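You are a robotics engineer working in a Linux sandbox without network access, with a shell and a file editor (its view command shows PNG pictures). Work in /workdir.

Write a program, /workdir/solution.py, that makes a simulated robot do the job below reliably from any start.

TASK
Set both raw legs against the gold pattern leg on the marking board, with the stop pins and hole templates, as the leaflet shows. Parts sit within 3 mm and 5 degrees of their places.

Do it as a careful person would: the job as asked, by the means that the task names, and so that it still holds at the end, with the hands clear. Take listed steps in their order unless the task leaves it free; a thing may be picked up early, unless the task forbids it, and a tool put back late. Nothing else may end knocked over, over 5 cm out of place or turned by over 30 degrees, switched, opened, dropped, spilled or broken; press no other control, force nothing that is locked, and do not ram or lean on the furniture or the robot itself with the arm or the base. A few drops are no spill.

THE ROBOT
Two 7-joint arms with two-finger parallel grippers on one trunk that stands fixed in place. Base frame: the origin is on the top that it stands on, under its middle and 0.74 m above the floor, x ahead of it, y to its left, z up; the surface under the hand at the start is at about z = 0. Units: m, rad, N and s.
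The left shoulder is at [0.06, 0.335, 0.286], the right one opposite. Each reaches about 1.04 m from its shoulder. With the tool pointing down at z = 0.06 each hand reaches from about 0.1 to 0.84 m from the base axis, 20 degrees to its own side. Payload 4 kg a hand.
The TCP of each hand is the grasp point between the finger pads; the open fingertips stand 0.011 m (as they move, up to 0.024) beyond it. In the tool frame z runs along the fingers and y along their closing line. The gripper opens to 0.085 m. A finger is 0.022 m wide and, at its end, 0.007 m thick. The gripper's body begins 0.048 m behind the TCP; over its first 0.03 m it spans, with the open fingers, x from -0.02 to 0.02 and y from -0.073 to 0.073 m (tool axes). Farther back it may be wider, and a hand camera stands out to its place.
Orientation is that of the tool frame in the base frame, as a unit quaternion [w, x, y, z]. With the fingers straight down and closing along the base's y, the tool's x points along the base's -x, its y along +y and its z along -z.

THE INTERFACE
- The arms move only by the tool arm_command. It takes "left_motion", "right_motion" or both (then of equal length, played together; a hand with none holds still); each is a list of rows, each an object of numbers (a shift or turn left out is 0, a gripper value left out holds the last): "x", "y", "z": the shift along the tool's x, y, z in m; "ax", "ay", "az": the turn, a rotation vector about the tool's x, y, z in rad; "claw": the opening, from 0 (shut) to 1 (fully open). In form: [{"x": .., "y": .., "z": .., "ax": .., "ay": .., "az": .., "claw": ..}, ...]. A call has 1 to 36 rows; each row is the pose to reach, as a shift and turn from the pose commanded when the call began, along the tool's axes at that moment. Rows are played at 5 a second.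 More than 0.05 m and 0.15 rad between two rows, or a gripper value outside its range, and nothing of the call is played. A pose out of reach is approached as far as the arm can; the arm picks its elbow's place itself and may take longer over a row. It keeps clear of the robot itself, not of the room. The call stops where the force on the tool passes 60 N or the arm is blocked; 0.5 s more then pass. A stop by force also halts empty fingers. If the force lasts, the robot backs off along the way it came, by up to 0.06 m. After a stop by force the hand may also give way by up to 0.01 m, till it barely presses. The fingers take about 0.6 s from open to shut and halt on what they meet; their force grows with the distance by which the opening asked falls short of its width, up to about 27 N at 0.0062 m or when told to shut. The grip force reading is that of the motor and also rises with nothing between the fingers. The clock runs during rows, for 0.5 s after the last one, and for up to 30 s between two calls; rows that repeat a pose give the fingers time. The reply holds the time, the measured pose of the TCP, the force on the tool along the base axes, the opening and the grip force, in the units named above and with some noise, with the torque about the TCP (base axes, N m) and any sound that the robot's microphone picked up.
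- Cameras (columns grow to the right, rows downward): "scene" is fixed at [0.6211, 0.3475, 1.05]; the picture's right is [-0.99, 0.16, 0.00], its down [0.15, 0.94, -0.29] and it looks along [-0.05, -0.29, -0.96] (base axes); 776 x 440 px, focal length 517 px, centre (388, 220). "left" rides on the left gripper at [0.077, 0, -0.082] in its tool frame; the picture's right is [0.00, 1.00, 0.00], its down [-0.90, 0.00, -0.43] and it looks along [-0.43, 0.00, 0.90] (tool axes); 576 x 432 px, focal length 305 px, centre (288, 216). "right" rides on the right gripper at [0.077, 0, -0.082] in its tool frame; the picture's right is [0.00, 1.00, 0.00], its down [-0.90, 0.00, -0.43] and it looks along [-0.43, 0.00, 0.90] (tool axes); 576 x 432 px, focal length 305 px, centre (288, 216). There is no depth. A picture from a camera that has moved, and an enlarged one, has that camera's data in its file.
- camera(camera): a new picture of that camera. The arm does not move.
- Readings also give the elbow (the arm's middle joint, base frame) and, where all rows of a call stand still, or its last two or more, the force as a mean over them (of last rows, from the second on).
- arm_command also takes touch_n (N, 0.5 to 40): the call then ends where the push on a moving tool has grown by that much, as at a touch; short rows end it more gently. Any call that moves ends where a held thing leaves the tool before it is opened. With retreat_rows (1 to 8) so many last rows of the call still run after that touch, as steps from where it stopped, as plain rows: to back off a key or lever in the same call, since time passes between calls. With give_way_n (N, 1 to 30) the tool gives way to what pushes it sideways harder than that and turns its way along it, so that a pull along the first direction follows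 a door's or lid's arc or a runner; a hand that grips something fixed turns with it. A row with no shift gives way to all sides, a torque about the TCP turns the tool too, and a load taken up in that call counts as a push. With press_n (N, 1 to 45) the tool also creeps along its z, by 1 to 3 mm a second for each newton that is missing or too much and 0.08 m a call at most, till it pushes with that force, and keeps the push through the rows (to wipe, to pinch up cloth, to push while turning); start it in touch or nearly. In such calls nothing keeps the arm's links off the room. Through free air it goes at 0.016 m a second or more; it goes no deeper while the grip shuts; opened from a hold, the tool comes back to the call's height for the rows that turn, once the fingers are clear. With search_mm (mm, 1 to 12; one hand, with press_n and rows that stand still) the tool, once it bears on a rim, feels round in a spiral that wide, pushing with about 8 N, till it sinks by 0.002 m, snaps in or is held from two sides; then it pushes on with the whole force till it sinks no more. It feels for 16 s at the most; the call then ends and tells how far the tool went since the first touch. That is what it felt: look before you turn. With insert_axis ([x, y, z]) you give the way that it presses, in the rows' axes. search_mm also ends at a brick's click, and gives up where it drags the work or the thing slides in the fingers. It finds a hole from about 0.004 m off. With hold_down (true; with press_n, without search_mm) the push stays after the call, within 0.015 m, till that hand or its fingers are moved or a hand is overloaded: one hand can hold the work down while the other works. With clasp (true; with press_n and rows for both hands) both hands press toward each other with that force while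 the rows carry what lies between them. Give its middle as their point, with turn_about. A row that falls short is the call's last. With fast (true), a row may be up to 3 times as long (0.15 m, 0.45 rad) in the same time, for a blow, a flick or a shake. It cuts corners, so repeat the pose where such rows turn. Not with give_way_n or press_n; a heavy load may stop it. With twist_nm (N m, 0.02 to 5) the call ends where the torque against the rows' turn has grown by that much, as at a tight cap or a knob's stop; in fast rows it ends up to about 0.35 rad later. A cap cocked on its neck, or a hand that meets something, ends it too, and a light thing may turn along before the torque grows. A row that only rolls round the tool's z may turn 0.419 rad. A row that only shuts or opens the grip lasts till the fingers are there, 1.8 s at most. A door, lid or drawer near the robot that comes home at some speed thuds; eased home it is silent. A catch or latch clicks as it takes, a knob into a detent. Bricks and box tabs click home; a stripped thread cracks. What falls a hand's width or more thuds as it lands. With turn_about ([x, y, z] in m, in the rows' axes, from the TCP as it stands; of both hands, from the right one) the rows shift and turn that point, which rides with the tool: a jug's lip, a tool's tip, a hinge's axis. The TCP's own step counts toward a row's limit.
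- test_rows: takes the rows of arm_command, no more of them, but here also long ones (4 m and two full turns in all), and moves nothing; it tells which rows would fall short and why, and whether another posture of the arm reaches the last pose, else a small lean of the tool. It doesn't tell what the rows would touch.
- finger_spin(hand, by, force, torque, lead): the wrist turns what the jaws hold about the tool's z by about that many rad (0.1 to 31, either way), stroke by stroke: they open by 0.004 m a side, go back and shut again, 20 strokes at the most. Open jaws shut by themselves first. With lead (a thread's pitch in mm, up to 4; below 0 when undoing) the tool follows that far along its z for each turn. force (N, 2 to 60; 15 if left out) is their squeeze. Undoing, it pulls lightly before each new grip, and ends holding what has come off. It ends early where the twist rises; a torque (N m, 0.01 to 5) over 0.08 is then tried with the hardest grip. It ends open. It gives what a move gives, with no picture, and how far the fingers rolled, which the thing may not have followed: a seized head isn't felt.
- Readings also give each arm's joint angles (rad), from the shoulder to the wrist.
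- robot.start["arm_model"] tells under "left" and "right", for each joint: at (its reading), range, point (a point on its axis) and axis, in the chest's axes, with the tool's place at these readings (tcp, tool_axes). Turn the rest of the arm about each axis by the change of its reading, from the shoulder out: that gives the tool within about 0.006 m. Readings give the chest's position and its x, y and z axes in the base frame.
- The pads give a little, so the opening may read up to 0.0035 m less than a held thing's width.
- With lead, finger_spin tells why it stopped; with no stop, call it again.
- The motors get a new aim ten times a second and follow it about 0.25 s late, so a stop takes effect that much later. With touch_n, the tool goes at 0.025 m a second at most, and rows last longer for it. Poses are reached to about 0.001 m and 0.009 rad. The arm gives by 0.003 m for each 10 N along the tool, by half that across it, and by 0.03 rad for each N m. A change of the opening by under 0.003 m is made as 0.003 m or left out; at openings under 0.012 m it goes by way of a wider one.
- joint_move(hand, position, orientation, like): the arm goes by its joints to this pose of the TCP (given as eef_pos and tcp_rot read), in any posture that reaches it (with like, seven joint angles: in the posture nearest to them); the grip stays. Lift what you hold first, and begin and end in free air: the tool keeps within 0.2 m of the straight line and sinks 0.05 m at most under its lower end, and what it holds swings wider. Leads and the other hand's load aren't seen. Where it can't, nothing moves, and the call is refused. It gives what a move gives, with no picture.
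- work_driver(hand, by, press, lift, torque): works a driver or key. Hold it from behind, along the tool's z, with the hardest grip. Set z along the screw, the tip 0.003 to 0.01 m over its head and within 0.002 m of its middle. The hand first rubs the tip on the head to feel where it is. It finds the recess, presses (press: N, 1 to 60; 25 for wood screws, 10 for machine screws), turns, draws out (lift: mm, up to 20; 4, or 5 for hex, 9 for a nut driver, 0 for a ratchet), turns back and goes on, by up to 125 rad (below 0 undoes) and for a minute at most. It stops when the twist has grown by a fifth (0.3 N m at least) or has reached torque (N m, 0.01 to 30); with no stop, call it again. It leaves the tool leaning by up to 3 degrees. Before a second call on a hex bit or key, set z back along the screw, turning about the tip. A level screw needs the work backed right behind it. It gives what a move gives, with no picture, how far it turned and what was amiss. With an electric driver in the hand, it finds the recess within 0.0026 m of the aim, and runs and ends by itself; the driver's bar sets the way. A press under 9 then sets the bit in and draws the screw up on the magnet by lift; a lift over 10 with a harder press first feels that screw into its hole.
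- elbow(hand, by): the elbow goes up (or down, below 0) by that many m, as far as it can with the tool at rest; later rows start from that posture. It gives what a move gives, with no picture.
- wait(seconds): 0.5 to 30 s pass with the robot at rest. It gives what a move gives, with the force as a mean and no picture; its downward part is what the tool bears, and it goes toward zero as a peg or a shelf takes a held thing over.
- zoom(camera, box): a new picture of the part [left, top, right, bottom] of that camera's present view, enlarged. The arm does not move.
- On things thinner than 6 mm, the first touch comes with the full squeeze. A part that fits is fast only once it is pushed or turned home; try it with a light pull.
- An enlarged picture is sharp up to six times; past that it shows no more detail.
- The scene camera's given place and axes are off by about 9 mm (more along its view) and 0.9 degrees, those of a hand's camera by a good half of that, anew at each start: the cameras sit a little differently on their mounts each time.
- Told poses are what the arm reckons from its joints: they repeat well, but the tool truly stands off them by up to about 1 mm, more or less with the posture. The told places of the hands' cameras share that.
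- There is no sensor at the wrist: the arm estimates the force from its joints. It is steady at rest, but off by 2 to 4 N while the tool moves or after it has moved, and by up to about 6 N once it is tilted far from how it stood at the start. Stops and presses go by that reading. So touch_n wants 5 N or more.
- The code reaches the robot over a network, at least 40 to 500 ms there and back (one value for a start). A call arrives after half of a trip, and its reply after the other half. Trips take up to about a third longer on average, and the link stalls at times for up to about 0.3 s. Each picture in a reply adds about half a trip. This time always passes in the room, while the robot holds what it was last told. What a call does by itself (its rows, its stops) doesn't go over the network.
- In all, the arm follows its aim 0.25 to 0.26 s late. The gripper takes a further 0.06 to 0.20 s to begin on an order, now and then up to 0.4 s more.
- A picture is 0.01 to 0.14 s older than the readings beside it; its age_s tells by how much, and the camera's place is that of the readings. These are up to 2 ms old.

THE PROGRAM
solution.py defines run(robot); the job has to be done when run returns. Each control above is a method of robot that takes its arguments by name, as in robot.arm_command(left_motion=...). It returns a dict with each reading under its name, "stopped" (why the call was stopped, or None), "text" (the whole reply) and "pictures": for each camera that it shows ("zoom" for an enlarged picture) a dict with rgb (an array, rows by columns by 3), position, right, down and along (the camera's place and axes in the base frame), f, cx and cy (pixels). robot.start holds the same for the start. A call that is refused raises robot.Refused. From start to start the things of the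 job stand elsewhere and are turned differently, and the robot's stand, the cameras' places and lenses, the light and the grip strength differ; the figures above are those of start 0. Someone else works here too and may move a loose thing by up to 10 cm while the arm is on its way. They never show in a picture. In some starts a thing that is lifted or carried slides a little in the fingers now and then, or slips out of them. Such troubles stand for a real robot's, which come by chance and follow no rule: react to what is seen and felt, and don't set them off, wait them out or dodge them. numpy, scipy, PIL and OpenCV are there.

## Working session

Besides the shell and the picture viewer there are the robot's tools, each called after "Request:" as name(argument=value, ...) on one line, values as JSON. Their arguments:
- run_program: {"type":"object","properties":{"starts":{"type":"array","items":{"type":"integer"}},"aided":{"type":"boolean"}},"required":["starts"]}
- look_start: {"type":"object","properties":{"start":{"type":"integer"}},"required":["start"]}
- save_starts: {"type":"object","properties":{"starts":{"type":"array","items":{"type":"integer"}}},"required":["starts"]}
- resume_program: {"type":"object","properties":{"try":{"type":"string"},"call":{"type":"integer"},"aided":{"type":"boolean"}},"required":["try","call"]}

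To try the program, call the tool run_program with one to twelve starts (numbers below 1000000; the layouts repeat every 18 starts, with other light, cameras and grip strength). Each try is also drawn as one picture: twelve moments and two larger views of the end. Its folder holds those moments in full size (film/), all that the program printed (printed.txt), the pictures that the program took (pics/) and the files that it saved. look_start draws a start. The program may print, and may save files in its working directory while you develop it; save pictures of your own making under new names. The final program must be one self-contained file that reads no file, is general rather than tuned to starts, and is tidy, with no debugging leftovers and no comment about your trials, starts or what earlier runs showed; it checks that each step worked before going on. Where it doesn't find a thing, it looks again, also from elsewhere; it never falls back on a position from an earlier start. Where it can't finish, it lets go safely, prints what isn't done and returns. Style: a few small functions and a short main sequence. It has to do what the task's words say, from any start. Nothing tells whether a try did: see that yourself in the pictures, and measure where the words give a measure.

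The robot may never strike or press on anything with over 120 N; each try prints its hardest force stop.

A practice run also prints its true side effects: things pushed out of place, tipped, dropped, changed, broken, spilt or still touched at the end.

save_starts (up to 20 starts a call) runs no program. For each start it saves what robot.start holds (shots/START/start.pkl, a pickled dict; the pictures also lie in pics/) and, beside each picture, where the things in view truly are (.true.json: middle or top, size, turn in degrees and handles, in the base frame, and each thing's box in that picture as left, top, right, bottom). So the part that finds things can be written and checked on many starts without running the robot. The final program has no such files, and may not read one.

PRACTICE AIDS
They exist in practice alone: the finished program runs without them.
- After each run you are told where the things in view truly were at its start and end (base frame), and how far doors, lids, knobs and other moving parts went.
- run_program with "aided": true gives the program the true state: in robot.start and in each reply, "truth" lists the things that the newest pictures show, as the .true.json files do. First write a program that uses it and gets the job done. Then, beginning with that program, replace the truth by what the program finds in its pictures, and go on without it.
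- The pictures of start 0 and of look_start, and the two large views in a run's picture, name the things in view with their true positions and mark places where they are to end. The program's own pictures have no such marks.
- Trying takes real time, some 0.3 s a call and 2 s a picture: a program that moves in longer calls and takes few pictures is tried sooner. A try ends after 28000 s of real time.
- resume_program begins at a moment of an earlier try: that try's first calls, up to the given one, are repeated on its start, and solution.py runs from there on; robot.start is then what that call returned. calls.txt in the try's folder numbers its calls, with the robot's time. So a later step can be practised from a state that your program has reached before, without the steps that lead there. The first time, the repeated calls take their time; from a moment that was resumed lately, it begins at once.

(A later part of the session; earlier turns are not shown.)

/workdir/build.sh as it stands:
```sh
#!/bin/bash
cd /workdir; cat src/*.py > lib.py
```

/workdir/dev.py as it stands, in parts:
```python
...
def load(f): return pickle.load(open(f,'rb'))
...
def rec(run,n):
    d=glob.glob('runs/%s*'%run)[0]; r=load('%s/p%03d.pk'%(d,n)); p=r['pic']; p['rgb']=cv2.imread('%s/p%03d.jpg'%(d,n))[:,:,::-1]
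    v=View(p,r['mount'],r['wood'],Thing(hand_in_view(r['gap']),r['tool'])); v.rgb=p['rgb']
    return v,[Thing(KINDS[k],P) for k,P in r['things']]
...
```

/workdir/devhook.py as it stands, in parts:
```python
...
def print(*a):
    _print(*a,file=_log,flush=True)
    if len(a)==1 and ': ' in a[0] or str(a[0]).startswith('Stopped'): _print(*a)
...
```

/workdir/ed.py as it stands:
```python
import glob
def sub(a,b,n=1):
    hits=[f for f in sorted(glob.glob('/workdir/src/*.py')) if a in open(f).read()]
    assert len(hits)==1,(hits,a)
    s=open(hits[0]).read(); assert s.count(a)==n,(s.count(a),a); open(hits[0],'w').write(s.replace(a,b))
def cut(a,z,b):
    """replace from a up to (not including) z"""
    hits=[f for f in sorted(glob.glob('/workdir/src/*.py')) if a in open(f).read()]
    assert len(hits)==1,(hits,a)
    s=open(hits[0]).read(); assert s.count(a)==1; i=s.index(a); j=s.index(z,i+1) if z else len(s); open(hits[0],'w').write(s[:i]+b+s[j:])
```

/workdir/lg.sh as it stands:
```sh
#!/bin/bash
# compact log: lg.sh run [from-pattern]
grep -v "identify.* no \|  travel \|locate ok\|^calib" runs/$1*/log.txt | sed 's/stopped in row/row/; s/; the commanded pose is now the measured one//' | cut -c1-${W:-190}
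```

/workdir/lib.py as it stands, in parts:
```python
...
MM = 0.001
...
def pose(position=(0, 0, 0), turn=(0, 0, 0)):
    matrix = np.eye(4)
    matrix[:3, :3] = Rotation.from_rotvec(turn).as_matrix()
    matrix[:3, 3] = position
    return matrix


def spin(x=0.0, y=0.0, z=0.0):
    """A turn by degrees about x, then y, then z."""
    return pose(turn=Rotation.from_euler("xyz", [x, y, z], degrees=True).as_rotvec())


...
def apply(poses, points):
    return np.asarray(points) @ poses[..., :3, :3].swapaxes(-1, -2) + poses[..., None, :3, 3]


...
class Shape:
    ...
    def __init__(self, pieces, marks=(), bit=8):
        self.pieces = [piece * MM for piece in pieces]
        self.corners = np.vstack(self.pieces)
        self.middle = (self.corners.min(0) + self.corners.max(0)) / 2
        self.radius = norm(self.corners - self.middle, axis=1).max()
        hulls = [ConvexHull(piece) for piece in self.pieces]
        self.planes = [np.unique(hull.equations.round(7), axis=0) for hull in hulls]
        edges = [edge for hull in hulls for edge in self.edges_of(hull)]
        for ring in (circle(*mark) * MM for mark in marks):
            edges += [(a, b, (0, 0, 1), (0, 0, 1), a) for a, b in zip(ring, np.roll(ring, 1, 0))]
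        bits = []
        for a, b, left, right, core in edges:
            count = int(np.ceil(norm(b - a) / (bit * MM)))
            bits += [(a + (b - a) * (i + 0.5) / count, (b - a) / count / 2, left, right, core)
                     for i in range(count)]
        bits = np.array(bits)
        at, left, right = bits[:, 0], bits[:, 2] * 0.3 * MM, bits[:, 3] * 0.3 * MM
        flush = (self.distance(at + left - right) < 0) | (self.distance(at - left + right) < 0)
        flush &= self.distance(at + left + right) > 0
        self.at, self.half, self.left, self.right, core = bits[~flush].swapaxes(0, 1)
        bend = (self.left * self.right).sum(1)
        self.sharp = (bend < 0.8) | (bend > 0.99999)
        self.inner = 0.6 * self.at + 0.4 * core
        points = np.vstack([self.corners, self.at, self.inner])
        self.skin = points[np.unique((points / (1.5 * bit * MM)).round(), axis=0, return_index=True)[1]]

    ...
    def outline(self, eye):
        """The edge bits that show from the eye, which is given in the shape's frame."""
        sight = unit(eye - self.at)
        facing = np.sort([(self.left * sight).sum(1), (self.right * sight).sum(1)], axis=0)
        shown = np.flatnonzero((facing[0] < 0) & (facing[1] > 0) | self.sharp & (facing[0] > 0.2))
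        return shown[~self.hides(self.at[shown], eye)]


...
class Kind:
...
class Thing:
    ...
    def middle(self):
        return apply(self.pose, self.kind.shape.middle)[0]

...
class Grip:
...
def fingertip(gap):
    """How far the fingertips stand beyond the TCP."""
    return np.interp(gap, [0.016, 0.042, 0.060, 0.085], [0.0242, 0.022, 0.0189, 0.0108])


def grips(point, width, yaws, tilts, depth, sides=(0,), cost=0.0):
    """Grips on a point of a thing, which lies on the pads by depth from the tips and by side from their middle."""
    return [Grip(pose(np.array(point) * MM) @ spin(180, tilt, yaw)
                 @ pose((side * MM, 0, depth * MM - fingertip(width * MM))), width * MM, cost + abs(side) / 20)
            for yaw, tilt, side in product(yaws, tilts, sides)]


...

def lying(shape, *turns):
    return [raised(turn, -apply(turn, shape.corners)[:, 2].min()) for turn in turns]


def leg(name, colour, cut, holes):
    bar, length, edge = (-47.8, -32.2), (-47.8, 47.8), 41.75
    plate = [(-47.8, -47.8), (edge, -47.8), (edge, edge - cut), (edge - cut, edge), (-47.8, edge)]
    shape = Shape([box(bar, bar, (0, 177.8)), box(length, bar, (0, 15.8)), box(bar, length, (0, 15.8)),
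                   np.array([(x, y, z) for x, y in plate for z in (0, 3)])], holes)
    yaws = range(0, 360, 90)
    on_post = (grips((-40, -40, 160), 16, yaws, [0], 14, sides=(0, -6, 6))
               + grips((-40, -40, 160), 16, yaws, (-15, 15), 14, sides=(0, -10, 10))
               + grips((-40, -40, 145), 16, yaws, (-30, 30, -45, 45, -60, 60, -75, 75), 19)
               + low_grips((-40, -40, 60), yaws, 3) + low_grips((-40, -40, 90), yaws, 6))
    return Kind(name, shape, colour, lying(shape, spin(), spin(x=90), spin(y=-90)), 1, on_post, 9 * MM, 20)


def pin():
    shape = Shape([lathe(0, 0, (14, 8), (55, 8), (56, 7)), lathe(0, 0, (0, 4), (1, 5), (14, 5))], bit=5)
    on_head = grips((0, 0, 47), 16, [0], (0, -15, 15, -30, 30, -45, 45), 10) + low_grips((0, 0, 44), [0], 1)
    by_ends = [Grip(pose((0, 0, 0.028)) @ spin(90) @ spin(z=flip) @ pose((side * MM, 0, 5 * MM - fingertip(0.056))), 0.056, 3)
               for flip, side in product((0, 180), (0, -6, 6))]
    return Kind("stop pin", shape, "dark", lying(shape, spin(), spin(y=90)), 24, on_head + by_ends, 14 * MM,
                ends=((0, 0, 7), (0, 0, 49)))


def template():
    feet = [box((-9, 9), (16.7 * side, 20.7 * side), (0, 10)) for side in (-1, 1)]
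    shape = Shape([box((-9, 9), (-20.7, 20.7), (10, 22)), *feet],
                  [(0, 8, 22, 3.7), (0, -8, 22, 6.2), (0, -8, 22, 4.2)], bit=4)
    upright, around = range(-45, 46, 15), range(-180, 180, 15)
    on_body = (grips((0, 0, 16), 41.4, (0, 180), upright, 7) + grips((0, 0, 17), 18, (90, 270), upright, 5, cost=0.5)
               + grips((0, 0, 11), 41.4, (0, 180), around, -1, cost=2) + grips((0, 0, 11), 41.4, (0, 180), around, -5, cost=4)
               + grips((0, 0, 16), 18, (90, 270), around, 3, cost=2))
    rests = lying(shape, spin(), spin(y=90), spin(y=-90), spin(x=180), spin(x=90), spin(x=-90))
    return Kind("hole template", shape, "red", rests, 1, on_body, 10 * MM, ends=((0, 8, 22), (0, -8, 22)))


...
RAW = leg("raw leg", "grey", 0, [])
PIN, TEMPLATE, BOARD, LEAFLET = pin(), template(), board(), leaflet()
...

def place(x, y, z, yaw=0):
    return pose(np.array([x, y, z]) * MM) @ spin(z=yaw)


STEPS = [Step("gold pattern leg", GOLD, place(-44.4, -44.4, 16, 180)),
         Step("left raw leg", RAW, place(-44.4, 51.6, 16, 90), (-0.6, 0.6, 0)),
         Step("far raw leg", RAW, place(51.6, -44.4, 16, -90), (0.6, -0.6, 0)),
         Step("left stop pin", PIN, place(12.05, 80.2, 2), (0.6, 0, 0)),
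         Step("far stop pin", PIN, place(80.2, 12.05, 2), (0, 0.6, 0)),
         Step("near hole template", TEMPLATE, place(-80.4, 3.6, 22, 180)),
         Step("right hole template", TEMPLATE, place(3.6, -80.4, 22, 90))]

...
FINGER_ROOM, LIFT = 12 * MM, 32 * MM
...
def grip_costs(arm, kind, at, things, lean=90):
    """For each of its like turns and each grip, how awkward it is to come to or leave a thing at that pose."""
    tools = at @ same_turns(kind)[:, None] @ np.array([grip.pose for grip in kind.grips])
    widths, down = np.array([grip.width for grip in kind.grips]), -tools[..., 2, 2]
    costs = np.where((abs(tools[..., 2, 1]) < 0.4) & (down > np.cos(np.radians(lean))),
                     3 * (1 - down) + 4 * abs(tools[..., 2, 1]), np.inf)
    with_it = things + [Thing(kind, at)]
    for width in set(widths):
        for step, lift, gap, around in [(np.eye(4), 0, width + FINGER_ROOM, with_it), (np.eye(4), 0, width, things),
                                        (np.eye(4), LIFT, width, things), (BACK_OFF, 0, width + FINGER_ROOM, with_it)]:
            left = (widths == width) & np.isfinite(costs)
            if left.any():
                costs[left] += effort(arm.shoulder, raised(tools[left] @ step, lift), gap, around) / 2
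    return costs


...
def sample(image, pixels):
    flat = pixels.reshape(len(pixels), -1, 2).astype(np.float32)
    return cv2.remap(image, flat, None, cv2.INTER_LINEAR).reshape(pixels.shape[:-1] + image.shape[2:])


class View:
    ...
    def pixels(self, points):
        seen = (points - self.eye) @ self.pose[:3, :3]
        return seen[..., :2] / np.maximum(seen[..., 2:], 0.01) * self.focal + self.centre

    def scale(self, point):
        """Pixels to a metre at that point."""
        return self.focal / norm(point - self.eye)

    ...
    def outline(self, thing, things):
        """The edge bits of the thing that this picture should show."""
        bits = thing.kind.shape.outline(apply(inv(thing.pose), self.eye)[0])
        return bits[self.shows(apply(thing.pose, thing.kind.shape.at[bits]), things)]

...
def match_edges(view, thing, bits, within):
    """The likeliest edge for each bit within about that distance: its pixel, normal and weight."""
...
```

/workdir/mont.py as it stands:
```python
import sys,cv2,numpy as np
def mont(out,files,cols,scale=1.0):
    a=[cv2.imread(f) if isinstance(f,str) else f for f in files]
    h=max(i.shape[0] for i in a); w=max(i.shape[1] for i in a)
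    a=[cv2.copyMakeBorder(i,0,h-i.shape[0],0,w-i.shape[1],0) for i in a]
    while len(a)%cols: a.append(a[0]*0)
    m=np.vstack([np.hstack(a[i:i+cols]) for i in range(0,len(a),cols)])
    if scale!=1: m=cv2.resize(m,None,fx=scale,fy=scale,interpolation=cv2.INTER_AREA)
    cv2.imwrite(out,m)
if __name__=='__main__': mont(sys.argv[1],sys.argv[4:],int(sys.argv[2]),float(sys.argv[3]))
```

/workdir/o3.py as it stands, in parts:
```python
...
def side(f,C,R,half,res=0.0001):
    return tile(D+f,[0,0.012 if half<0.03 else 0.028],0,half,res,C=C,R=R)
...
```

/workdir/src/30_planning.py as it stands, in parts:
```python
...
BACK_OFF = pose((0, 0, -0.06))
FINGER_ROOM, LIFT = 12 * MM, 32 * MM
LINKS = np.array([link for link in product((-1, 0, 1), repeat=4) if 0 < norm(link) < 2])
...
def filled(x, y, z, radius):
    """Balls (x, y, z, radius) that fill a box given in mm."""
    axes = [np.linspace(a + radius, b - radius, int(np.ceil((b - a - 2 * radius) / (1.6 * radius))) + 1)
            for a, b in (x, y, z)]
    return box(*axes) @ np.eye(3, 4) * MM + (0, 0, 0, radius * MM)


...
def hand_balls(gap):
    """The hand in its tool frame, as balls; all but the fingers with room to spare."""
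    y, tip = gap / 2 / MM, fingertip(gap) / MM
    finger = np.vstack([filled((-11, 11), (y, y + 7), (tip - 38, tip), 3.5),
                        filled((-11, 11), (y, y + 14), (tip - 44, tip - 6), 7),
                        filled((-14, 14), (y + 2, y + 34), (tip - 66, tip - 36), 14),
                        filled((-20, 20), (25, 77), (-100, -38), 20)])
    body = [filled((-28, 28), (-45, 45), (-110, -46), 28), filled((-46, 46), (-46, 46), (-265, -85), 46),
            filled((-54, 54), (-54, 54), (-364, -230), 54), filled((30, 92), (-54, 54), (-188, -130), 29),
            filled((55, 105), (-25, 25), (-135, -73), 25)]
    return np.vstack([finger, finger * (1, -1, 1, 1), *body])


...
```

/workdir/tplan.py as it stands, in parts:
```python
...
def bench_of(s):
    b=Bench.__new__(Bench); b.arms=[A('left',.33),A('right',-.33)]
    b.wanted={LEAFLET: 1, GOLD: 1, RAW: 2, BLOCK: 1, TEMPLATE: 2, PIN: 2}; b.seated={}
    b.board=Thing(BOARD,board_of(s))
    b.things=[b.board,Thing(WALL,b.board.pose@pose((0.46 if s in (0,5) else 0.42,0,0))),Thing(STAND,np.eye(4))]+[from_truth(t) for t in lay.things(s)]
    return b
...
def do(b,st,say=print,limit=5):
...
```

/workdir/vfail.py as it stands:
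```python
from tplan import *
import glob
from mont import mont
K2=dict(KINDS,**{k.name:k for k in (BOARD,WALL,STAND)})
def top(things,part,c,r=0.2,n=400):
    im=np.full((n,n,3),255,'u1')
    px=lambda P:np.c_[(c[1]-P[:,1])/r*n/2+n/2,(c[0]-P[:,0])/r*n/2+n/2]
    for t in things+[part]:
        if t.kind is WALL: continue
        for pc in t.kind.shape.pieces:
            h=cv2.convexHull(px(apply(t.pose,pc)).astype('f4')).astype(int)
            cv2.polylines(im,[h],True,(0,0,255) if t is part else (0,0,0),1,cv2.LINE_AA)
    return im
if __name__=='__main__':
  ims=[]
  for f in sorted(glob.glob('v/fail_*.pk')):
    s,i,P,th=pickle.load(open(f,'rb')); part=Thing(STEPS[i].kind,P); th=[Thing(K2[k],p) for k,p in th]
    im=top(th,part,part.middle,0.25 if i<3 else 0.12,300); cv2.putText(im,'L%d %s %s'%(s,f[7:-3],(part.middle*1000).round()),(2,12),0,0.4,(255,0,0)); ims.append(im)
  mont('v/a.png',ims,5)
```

View /workdir/v/a.png

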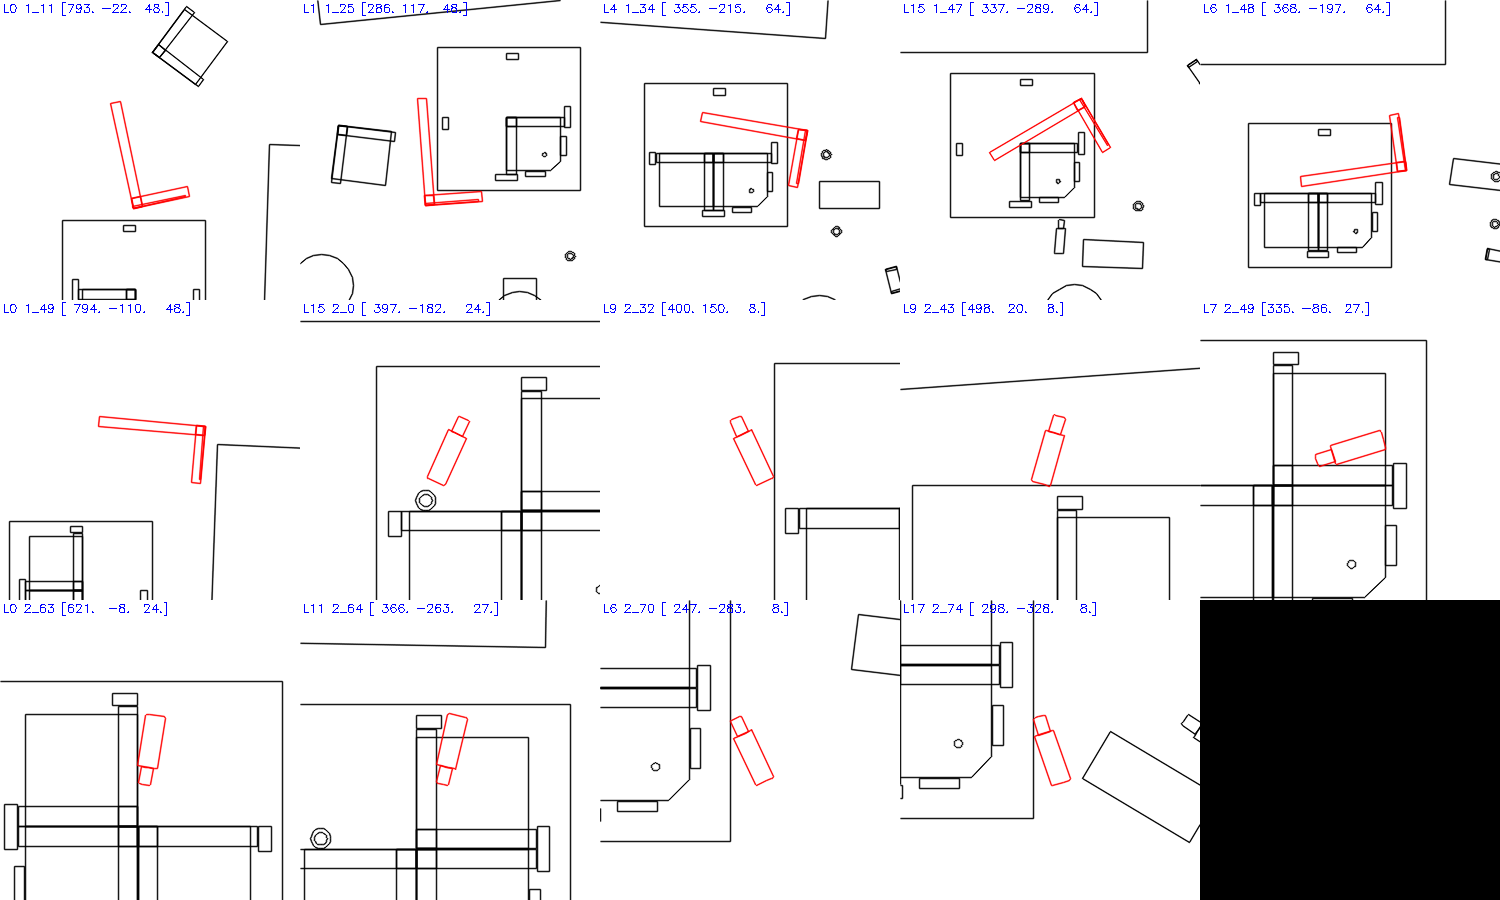

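```bash
cd /workdir && cat > e8.py <<'EOF'
from ed import *
cut('def grips(point','def lying(','''def place(x, y, z, *turn):
    return pose(np.array([x, y, z]) * MM) @ spin(*turn)


def grips(frame, width, yaws, tilts, depth, sides=(0,), cost=0.0):
    """Grips from the frame's z side. Its origin lies on the pads by depth from the tips and by side from their middle."""
    return [Grip(frame @ spin(180, tilt, yaw) @ place(side, 0, depth - fingertip(width * MM) / MM),
                 width * MM, cost + abs(side) / 20) for yaw, tilt, side in product(yaws, tilts, sides)]


def low_grips(frame, width, yaws, cost):
    """Grips across a rod along the frame's z that leave the fingers clear of what the rod lies on."""
    return [grip for tilt in np.radians([30, 45, 60, 75, 90]) for grip in grips(
        frame, width, yaws, np.degrees([tilt, -tilt]), (6.4 - 11 * np.cos(tilt)) / np.sin(tilt), cost=cost)]


''')
cut('    yaws = range(0, 360, 90)\n    on_post','def pin(','''    yaws = range(0, 360, 90)
    holds = (grips(place(-40, -40, 160), 16, yaws, [0], 14, sides=(0, -6, 6))
             + grips(place(-40, -40, 160), 16, yaws, (-15, 15), 14, sides=(0, -10, 10))
             + grips(place(-40, -40, 145), 16, yaws, (-30, 30, -45, 45, -60, 60, -75, 75), 19))
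    for height, cost in [(60, 3), (90, 6), (120, 12)]:
        holds += low_grips(place(-40, -40, height), 16, yaws, cost)
    for bar_end in (place(-40, 30, 8, -90), place(30, -40, 8, -90, 0, -90)):
        holds += grips(bar_end, 16, (0, 180), range(-60, 61, 20), 14, cost=5)
    return Kind(name, shape, colour, lying(shape, spin(), spin(x=90), spin(y=-90)), 1, holds, 9 * MM, 20)


''')
cut('    on_head = grips(','def template(','''    holds = grips(place(0, 0, 47), 16, [0], (0, -15, 15, -30, 30, -45, 45), 10)
    for height, width, cost in [(44, 16, 1), (54, 16, 4), (30, 16, 3), (2, 10, 6)]:
        holds += low_grips(place(0, 0, height), width, [0], cost)
    for depth, cost in [(5, 3), (2, 5)]:
        holds += grips(place(0, 0, 28, 90), 56, (0, 180), [0], depth, (0, -6, 6, -10, 10), cost)
    return Kind("stop pin", shape, "dark", lying(shape, spin(), spin(y=90)), 24, holds, 14 * MM,
                ends=((0, 0, 7), (0, 0, 49)))


''')
cut('    on_body = (grips(','    rests = lying(shape, spin(), spin(y=90)','''    holds = (grips(place(0, 0, 16), 41.4, (0, 180), upright, 7) + grips(place(0, 0, 17), 18, (90, 270), upright, 5, cost=0.5)
             + grips(place(0, 0, 16), 18, (90, 270), around, 3, cost=2))
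    for depth, cost in [(-1, 2), (-5, 4)]:
        holds += grips(place(0, 0, 11), 41.4, (0, 180), around, depth, cost=cost)
''')
sub("rests, 1, on_body,","rests, 1, holds,")
cut('def place(x, y, z, yaw=0)','STEPS = [','')
sub("16, 180))","16, 0, 0, 180))"); sub("51.6, 16, 90)","51.6, 16, 0, 0, 90)"); sub("-44.4, 16, -90)","-44.4, 16, 0, 0, -90)"); sub("3.6, 22, 180)","3.6, 22, 0, 0, 180)"); sub("-80.4, 22, 90)","-80.4, 22, 0, 0, 90)")
sub("                        filled((-11, 11), (y, y + 14), (tip - 44, tip - 6), 7),","                        filled((-11, 11), (y, y + 10), (tip - 24, tip - 8), 5),\n                        filled((-11, 11), (y, y + 14), (tip - 44, tip - 18), 7),")
sub("FINGER_ROOM, LIFT = 12 * MM","FINGER_ROOM, LIFT = 10 * MM")
EOF
python3 e8.py; ./build.sh; cat > t7.py <<'EOF'
from vfail import *
for f in sorted(glob.glob('v/fail_*.pk')):
    s,i,P,th=pickle.load(open(f,'rb')); part=Thing(STEPS[i].kind,P); th=[Thing(K2[k],p) for k,p in th]
    b=bench_of(s); b.things=th+[part]; b.board=th[0]; b.loose=lambda:[part]
    print(f); do(b,STEPS[i])
EOF
export OMP_NUM_THREADS=1 OPENBLAS_NUM_THREADS=1; python3 t7.py
```

```text
v/fail_1_11.pk
   left raw leg         detour left  cost 42.8 tilt 20/20 w16 way (20, 31, 23) t 0.7
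   left raw leg         detour left  cost 27.5 tilt 45/45 w16 way (29, 55, 48) t 2.9
   left raw leg         direct left  cost 5.7 tilt 0/0 w16 way (29, 47, 44) t 1.9
v/fail_1_25.pk
   left raw leg         detour left  cost 44.7 tilt 20/20 w16 way (16, 47, 40) t 1.2
   left raw leg         detour left  cost 28.2 tilt 30/60 w16 way (28, 49, 26) t 8.5
   left raw leg         direct left  cost 5.5 tilt 15/15 w16 way (28, 47, 47) t 0.4
v/fail_1_34.pk
   far raw leg          detour right cost 44.0 tilt 0/0 w16 way (28, 73, 45) t 0.8
   far raw leg          detour right cost 26.7 tilt 30/60 w16 way (29, 49, 24) t 1.0
   far raw leg          direct right cost 5.4 tilt 15/15 w16 way (21, 47, 30) t 0.2
v/fail_1_47.pk
   left raw leg         detour right cost 42.9 tilt 0/0 w16 way (24, 48, 45) t 0.8
   left raw leg         detour right cost 28.6 tilt 30/60 w16 way (16, 50, 20) t 0.7
   left raw leg         direct right cost 6.1 tilt 15/15 w16 way (34, 46, 53) t 1.5
v/fail_1_48.pk
   far raw leg          detour left  cost 44.3 tilt 0/0 w16 way (24, 48, 33) t 0.9
   far raw leg          detour right cost 27.9 tilt 30/60 w16 way (15, 40, 15) t 1.0
   far raw leg          direct right cost 6.3 tilt 0/0 w16 way (23, 46, 39) t 0.2
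v/fail_1_49.pk
   far raw leg          detour right cost 32.2 tilt 40/40 w16 way (25, 46, 21) t 0.6
   far raw leg          direct left  cost 9.3 tilt 75/15 w16 way (33, 51, 63) t 2.5
v/fail_2_0.pk
   far stop pin         detour left  cost 33.2 tilt 0/0 w10 way (14, 48, 15) t 2.7
   far stop pin         direct right cost 7.9 tilt 45/45 w16 way (22, 40, 35) t 0.3
v/fail_2_32.pk
   left stop pin        detour right cost 28.1 tilt 0/15 w56 way (8, 30, 8) t 2.6
   left stop pin        detour right cost 20.7 tilt 30/60 w16 way (16, 34, 13) t 12.0
   left stop pin        direct right cost 2.9 tilt 0/0 w16 way (7, 38, 13) t 0.1
v/fail_2_43.pk
   left stop pin        detour right cost 30.4 tilt 15/15 w16 way (18, 57, 23) t 2.9
   left stop pin        direct left  cost 9.0 tilt 45/45 w16 way (25, 44, 43) t 0.4
v/fail_2_49.pk
   far stop pin         direct right cost 12.3 tilt 45/45 w16 way (19, 71, 41) t 9.7
v/fail_2_63.pk
   left stop pin        NONE t 0
v/fail_2_64.pk
   far stop pin         detour right cost 31.9 tilt 15/0 w56 way (23, 50, 50) t 2.7
   far stop pin         direct left  cost 7.6 tilt 45/45 w16 way (28, 63, 38) t 0.3
v/fail_2_70.pk
   left stop pin        detour left  cost 30.9 tilt 0/0 w16 way (29, 57, 38) t 2.7
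   left stop pin        direct right cost 7.4 tilt 30/60 w16 way (16, 46, 21) t 0.2
v/fail_2_74.pk
   left stop pin        NONE t 0
```

```bash
cd /workdir && cat > e9.py <<'EOF'
from ed import *
sub('''    for height, cost in [(60, 3), (90, 6), (120, 12)]:
        holds += low_grips(place(-40, -40, height), 16, yaws, cost)
''','''    for height in (60, 85, 110):
        holds += low_grips(place(-40, -40, height), 16, yaws, 3)
''')
sub("range(-60, 61, 20), 14, cost=5)","range(-60, 61, 20), 14, cost=3)")
sub('''        self.planes = [np.unique''','''        self.balance = np.average([piece.mean(0) for piece in self.pieces], 0, [hull.volume for hull in hulls])
        self.planes = [np.unique''')
sub('''    costs = np.where((abs(tools[..., 2, 1]) < 0.4) & (down > np.cos(np.radians(lean))),
                     3 * (1 - down) + 4 * abs(tools[..., 2, 1]), np.inf)
''','''    slant = abs(tools[..., 2, 1])
    lever = norm((apply(tools, (0, 0, 0.012)) - apply(at, kind.shape.balance))[..., 0, :2], axis=-1)
    costs = np.where((slant < 0.4) & (down > np.cos(np.radians(lean))) & (lever < 0.08),
                     3 * (1 - down) + 4 * slant + (lever / 0.03)**3, np.inf)
''')
EOF
python3 e9.py; ./build.sh; rm v/fail_*; export OMP_NUM_THREADS=1 OPENBLAS_NUM_THREADS=1; python3 -c "
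from lib import *; print(RAW.shape.balance)"; mkdir -p bg; cp lib.py tplan.py tfall.py lay.py bg/; ln -sfn ../shots bg/shots; ln -sfn ../v bg/v; cd bg; (timeout 1500 python3 -u tfall.py 3 200 [0,1,2,3,4,3,4,5,6] > v/b.txt 2>&1 &) ; cd ..; cat > t8.py <<'EOF'
# colour statistics of pins (true, from good fits) in the recorded runs
from dev import *
import re
rows=[]
for run in sorted(glob.glob('runs/018_*')):
    F=load(run+'/fits.pk'); name=run[5:]+'/'
    seen=set()
    for n,k,P,q in F:
        if k!='stop pin' or (n,tuple((P[:2,3]/0.02).round())) in seen: continue
        v,th=rec(name,n); t=Thing(PIN,P); oth=[x for x in th if x.kind is not PIN or norm(x.middle-t.middle)>0.02]
        bits=v.outline(t,oth)
        if len(bits)<10: continue
        _,_,m,l=match_edges(v,t,bits,0.5*MM); e=np.average(m,weights=l)
        if e<0.5: continue
        seen.add((n,tuple((P[:2,3]/0.02).round())))
        c=sample(v.image,v.pixels(apply(P,PIN.shape.inner[bits])))
        print(run[9:],n,'z%.0f tilt %.0f'%(t.middle[2]*1000,np.degrees(np.arccos(min(1,P[2,2])))),'px/mm %.1f'%(v.scale(t.middle)/1000),'edge %.2f q %.2f'%(e,q),np.median(c,0).round(2),c.std(0).round(2))
EOF
python3 t8.py > v/pins.txt; wc -l v/pins.txt; awk 'NR%4==0' v/pins.txt
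```

```text
[-0.02211067 -0.02211067  0.03717686]
0 v/pins.txtTraceback (most recent call last):
  File "/workdir/t8.py", line 10, in <module>
    v,th=rec(name,n); t=Thing(PIN,P); oth=[x for x in th if x.kind is not PIN or norm(x.middle-t.middle)>0.02]
         ~~~^^^^^^^^
  File "/workdir/dev.py", line 19, in rec
    d=glob.glob('runs/%s*'%run)[0]; r=load('%s/p%03d.pk'%(d,n)); p=r['pic']; p['rgb']=cv2.imread('%s/p%03d.jpg'%(d,n))[:,:,::-1]
                                      ~~~~^^^^^^^^^^^^^^^^^^^^^
  File "/workdir/dev.py", line 5, in load
    def load(f): return pickle.load(open(f,'rb'))
                                    ~~~~^^^^^^^^
NotADirectoryError: [Errno 20] Not a directory: 'runs/018_start1/p084.jpg/p011.pk'
```

```bash
cd /workdir && sed -i "s#glob.glob('runs/%s\*'%run)\[0\]#rundir(run)#g; s#^def load(f)#def rundir(run): return sorted(glob.glob('runs/%s*'%run),key=len)[0]\ndef load(f)#" dev.py && sed -i "s#name=run\[5:\]+'/'#name=run[5:]#" t8.py && sed -i 's#runs/\$1\*/log.txt#$(ls -d runs/$1* | head -1)/log.txt#' lg.sh && python3 t8.py > v/pins.txt; wc -l v/pins.txt; awk 'NR%3==0' v/pins.txt
```

```text
251 v/pins.txt
start1 90 z28 tilt 0 px/mm 3.4 edge 0.79 q 0.79 [-1.4  -0.04 -0.07] [0.29 0.06 0.06]
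start1 107 z28 tilt 0 px/mm 6.4 edge 0.76 q 0.77 [-0.95 -0.08 -0.1 ] [0.53 0.08 0.09]
start1 111 z68 tilt 2 px/mm 5.4 edge 0.73 q 0.74 [-0.8  -0.19 -0.2 ] [0.37 0.09 0.1 ]
start1 115 z30 tilt 0 px/mm 6.3 edge 0.75 q 0.76 [-0.96 -0.19 -0.22] [0.48 0.05 0.05]
start1 118 z28 tilt 0 px/mm 5.8 edge 0.74 q 0.74 [-0.95 -0.08 -0.09] [0.45 0.07 0.08]
start1 122 z68 tilt 2 px/mm 4.4 edge 0.78 q 0.78 [-1.36 -0.15 -0.16] [0.44 0.07 0.07]
start1 126 z29 tilt 1 px/mm 5.8 edge 0.77 q 0.77 [-1.11 -0.19 -0.19] [0.4  0.02 0.03]
start1 147 z32 tilt 1 px/mm 0.7 edge 0.75 q 0.35 [-0.24 -0.19 -0.23] [0.27 0.04 0.05]
start1 155 z32 tilt 1 px/mm 4.5 edge 0.73 q 0.19 [-0.23 -0.15 -0.21] [0.2  0.04 0.03]
start1 164 z30 tilt 0 px/mm 0.7 edge 0.73 q 0.37 [-0.15 -0.2  -0.24] [0.3  0.04 0.03]
start1 179 z32 tilt 1 px/mm 4.4 edge 0.72 q 0.19 [-0.23 -0.15 -0.21] [0.2  0.04 0.03]
start1 181 z30 tilt 0 px/mm 0.7 edge 0.70 q 0.51 [-0.4  -0.19 -0.21] [0.24 0.03 0.02]
start1 187 z42 tilt 96 px/mm 4.4 edge 0.51 q 0.00 [ 0.42 -0.19 -0.23] [0.3  0.1  0.08]
start1 196 z44 tilt 0 px/mm 4.4 edge 0.66 q 0.42 [-0.3  -0.18 -0.21] [0.49 0.06 0.06]
start1 203 z8 tilt 90 px/mm 4.2 edge 0.51 q 0.24 [-0.25 -0.01 -0.01] [0.47 0.02 0.04]
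start1 210 z8 tilt 90 px/mm 3.3 edge 0.89 q 0.00 [ 1.28 -0.18 -0.18] [0. 0. 0.]
start1 227 z32 tilt 1 px/mm 0.7 edge 0.73 q 0.60 [-0.42 -0.18 -0.23] [0.28 0.04 0.03]
start1 233 z32 tilt 1 px/mm 4.3 edge 0.72 q 0.15 [-0.29 -0.18 -0.21] [0.22 0.08 0.07]
start1 241 z41 tilt 96 px/mm 4.4 edge 0.51 q 0.00 [ 0.41 -0.2  -0.23] [0.31 0.1  0.08]
start1 246 z30 tilt 0 px/mm 4.4 edge 0.78 q 0.39 [-0.3  -0.18 -0.21] [0.32 0.06 0.05]
start1 247 z32 tilt 1 px/mm 0.7 edge 0.77 q 0.28 [-0.27 -0.19 -0.23] [0.19 0.05 0.03]
start1 256 z32 tilt 1 px/mm 4.4 edge 0.70 q 0.16 [-0.29 -0.18 -0.21] [0.23 0.08 0.07]
start1 265 z30 tilt 0 px/mm 0.7 edge 0.72 q 0.28 [-0.18 -0.2  -0.24] [0.31 0.05 0.03]
start1 269 z44 tilt 0 px/mm 4.4 edge 0.66 q 0.40 [-0.29 -0.17 -0.22] [0.48 0.06 0.05]
start1 284 z8 tilt 90 px/mm 3.4 edge 0.82 q 0.00 [ 1.27 -0.17 -0.18] [0. 0. 0.]
start1 289 z33 tilt 1 px/mm 0.7 edge 0.72 q 0.82 [-0.56 -0.19 -0.22] [0.18 0.03 0.03]
start1 296 z32 tilt 1 px/mm 4.2 edge 0.72 q 0.14 [-0.25 -0.19 -0.23] [0.22 0.08 0.07]
start1 305 z23 tilt 89 px/mm 4.3 edge 0.64 q 0.00 [ 0.16 -0.47 -0.41] [0.09 0.1  0.07]
start1 309 z43 tilt 90 px/mm 4.3 edge 0.69 q 0.00 [ 0.63 -0.2  -0.26] [0.04 0.   0.  ]
start1 315 z8 tilt 90 px/mm 4.2 edge 0.50 q 0.23 [-0.26 -0.03 -0.01] [0.49 0.03 0.04]
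start1 323 z8 tilt 90 px/mm 3.3 edge 0.78 q 0.00 [ 1.28 -0.17 -0.18] [0. 0. 0.]
start1 328 z51 tilt 90 px/mm 4.5 edge 0.60 q 0.04 [ 0.75 -0.2  -0.24] [0.54 0.01 0.04]
start1 341 z30 tilt 0 px/mm 0.6 edge 0.57 q 0.44 [-0.59 -0.23 -0.28] [0.27 0.11 0.08]
start1 368 z31 tilt 0 px/mm 4.3 edge 0.79 q 0.28 [-0.32 -0.18 -0.21] [0.21 0.01 0.02]
start1 372 z30 tilt 0 px/mm 0.7 edge 0.50 q 0.18 [-0.34 -0.19 -0.24] [0.09 0.02 0.02]
start1 383 z29 tilt 0 px/mm 4.3 edge 0.79 q 0.19 [-0.23 -0.19 -0.22] [0.31 0.03 0.04]
start1 400 z31 tilt 0 px/mm 3.8 edge 0.76 q 0.76 [-0.86 -0.18 -0.21] [0.43 0.04 0.04]
start1 411 z29 tilt 0 px/mm 4.3 edge 0.82 q 0.24 [-0.24 -0.19 -0.22] [0.32 0.03 0.04]
start1 416 z41 tilt 3 px/mm 7.3 edge 0.63 q 0.62 [-0.99 -0.18 -0.23] [0.53 0.06 0.06]
start1 420 z68 tilt 1 px/mm 6.2 edge 0.59 q 0.57 [-1.15 -0.19 -0.21] [0.38 0.08 0.07]
start1 426 z51 tilt 1 px/mm 5.7 edge 0.73 q 0.73 [-1.02 -0.19 -0.22] [0.39 0.08 0.09]
start12 19 z8 tilt 90 px/mm 3.8 edge 0.60 q 0.00 [ 0.73 -0.2  -0.22] [0.07 0.01 0.01]
start12 27 z8 tilt 90 px/mm 3.9 edge 0.56 q 0.00 [ 0.54 -0.14  0.03] [0.01 0.   0.01]
start12 62 z28 tilt 0 px/mm 0.7 edge 0.74 q 0.82 [-0.57 -0.14 -0.18] [0.46 0.08 0.07]
start12 94 z28 tilt 0 px/mm 0.7 edge 0.83 q 0.82 [-0.21 -0.15 -0.2 ] [0.51 0.05 0.08]
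start12 102 z28 tilt 0 px/mm 0.6 edge 0.84 q 0.84 [-1.25 -0.04 -0.06] [0.27 0.07 0.08]
start12 113 z28 tilt 0 px/mm 0.7 edge 0.82 q 0.83 [-0.62 -0.14 -0.19] [0.44 0.07 0.06]
start12 173 z23 tilt 89 px/mm 4.3 edge 0.62 q 0.00 [ 0.34 -0.35 -0.38] [0.25 0.06 0.04]
start12 177 z28 tilt 0 px/mm 1.7 edge 0.72 q 0.71 [-0.84 -0.11 -0.15] [0.34 0.08 0.07]
start12 180 z28 tilt 0 px/mm 6.1 edge 0.71 q 0.71 [-0.86 -0.09 -0.13] [0.27 0.07 0.09]
start12 185 z29 tilt 0 px/mm 1.7 edge 0.65 q 0.66 [-1.01 -0.19 -0.23] [0.41 0.04 0.04]
start12 189 z28 tilt 0 px/mm 1.6 edge 0.75 q 0.73 [-0.78 -0.16 -0.18] [0.49 0.04 0.05]
start12 192 z28 tilt 0 px/mm 7.0 edge 0.69 q 0.67 [-1.01 -0.15 -0.16] [0.29 0.06 0.05]
start12 220 z8 tilt 90 px/mm 4.2 edge 0.72 q 0.00 [0.23 0.   0.03] [0.07 0.01 0.01]
start12 224 z56 tilt 4 px/mm 4.2 edge 0.54 q 0.56 [-0.86 -0.18 -0.22] [0.36 0.08 0.08]
start12 230 z30 tilt 0 px/mm 0.8 edge 0.74 q 0.01 [-0.21 -0.18 -0.22] [0.05 0.02 0.02]
start12 236 z40 tilt 1 px/mm 3.2 edge 0.56 q 0.00 [-0.64  0.72 -0.01] [0.38 0.32 0.03]
start12 248 z36 tilt 0 px/mm 4.3 edge 0.51 q 0.00 [-0.64 -0.04 -0.03] [0.13 0.05 0.03]
start12 254 z30 tilt 91 px/mm 4.1 edge 0.55 q 0.04 [-0.17  0.01 -0.06] [0.38 0.28 0.06]
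start12 256 z30 tilt 0 px/mm 3.9 edge 0.70 q 0.72 [-0.55 -0.17 -0.22] [0.31 0.03 0.04]
start12 259 z28 tilt 0 px/mm 7.5 edge 0.73 q 0.71 [-0.88 -0.15 -0.19] [0.34 0.05 0.05]
start12 268 z8 tilt 90 px/mm 4.2 edge 0.66 q 0.63 [-0.49 -0.17 -0.2 ] [0.48 0.02 0.02]
start12 273 z32 tilt 1 px/mm 4.4 edge 0.78 q 0.20 [-0.26 -0.17 -0.21] [0.23 0.04 0.05]
start12 275 z32 tilt 1 px/mm 4.1 edge 0.70 q 0.68 [-0.42 -0.18 -0.22] [0.47 0.05 0.05]
start12 278 z8 tilt 90 px/mm 0.7 edge 0.69 q 0.60 [-0.4  -0.15 -0.2 ] [0.53 0.04 0.04]
start12 281 z8 tilt 90 px/mm 0.7 edge 0.69 q 0.56 [-0.27 -0.17 -0.21] [0.53 0.03 0.04]
start7 24 z28 tilt 0 px/mm 4.3 edge 0.71 q 0.52 [-0.23 -0.16 -0.17] [0.37 0.07 0.09]
start7 66 z28 tilt 0 px/mm 0.7 edge 0.86 q 0.77 [-0.3  -0.14 -0.18] [0.4  0.08 0.1 ]
start7 82 z28 tilt 0 px/mm 0.7 edge 0.65 q 0.74 [-0.47 -0.14 -0.19] [0.51 0.07 0.1 ]
start7 114 z28 tilt 0 px/mm 0.6 edge 0.73 q 0.72 [-0.57 -0.13 -0.16] [0.48 0.05 0.07]
start7 117 z28 tilt 0 px/mm 0.6 edge 0.74 q 0.73 [-0.78 -0.12 -0.14] [0.39 0.05 0.08]
start7 120 z28 tilt 0 px/mm 0.6 edge 0.75 q 0.74 [-0.55 -0.12 -0.16] [0.5  0.05 0.08]
start8 54 z28 tilt 0 px/mm 0.5 edge 0.65 q 0.71 [-0.86 -0.12 -0.13] [0.29 0.1  0.12]
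start8 66 z28 tilt 0 px/mm 0.8 edge 0.74 q 0.23 [-0.14 -0.17 -0.2 ] [0.21 0.04 0.04]
start8 82 z28 tilt 0 px/mm 4.4 edge 0.66 q 0.48 [-0.17 -0.16 -0.21] [0.35 0.08 0.08]
start8 98 z28 tilt 0 px/mm 4.2 edge 0.73 q 0.68 [-0.24 -0.17 -0.2 ] [0.42 0.06 0.05]
start8 131 z28 tilt 0 px/mm 0.8 edge 0.74 q 0.50 [-0.06 -0.13 -0.19] [0.4  0.05 0.05]
start8 133 z28 tilt 0 px/mm 7.6 edge 0.68 q 0.60 [-0.11 -0.17 -0.22] [0.43 0.05 0.05]
start8 137 z67 tilt 0 px/mm 6.6 edge 0.67 q 0.69 [-0.59 -0.18 -0.23] [0.28 0.05 0.06]
start8 141 z30 tilt 0 px/mm 7.5 edge 0.65 q 0.14 [-0.23 -0.17 -0.22] [0.23 0.06 0.06]
start8 152 z28 tilt 0 px/mm 4.3 edge 0.64 q 0.56 [-0.27 -0.16 -0.22] [0.43 0.07 0.09]
start8 155 z28 tilt 0 px/mm 1.8 edge 0.60 q 0.62 [-1.05 -0.16 -0.17] [0.29 0.06 0.1 ]
start8 160 z52 tilt 1 px/mm 6.1 edge 0.69 q 0.71 [-1.06 -0.18 -0.23] [0.37 0.09 0.09]
```

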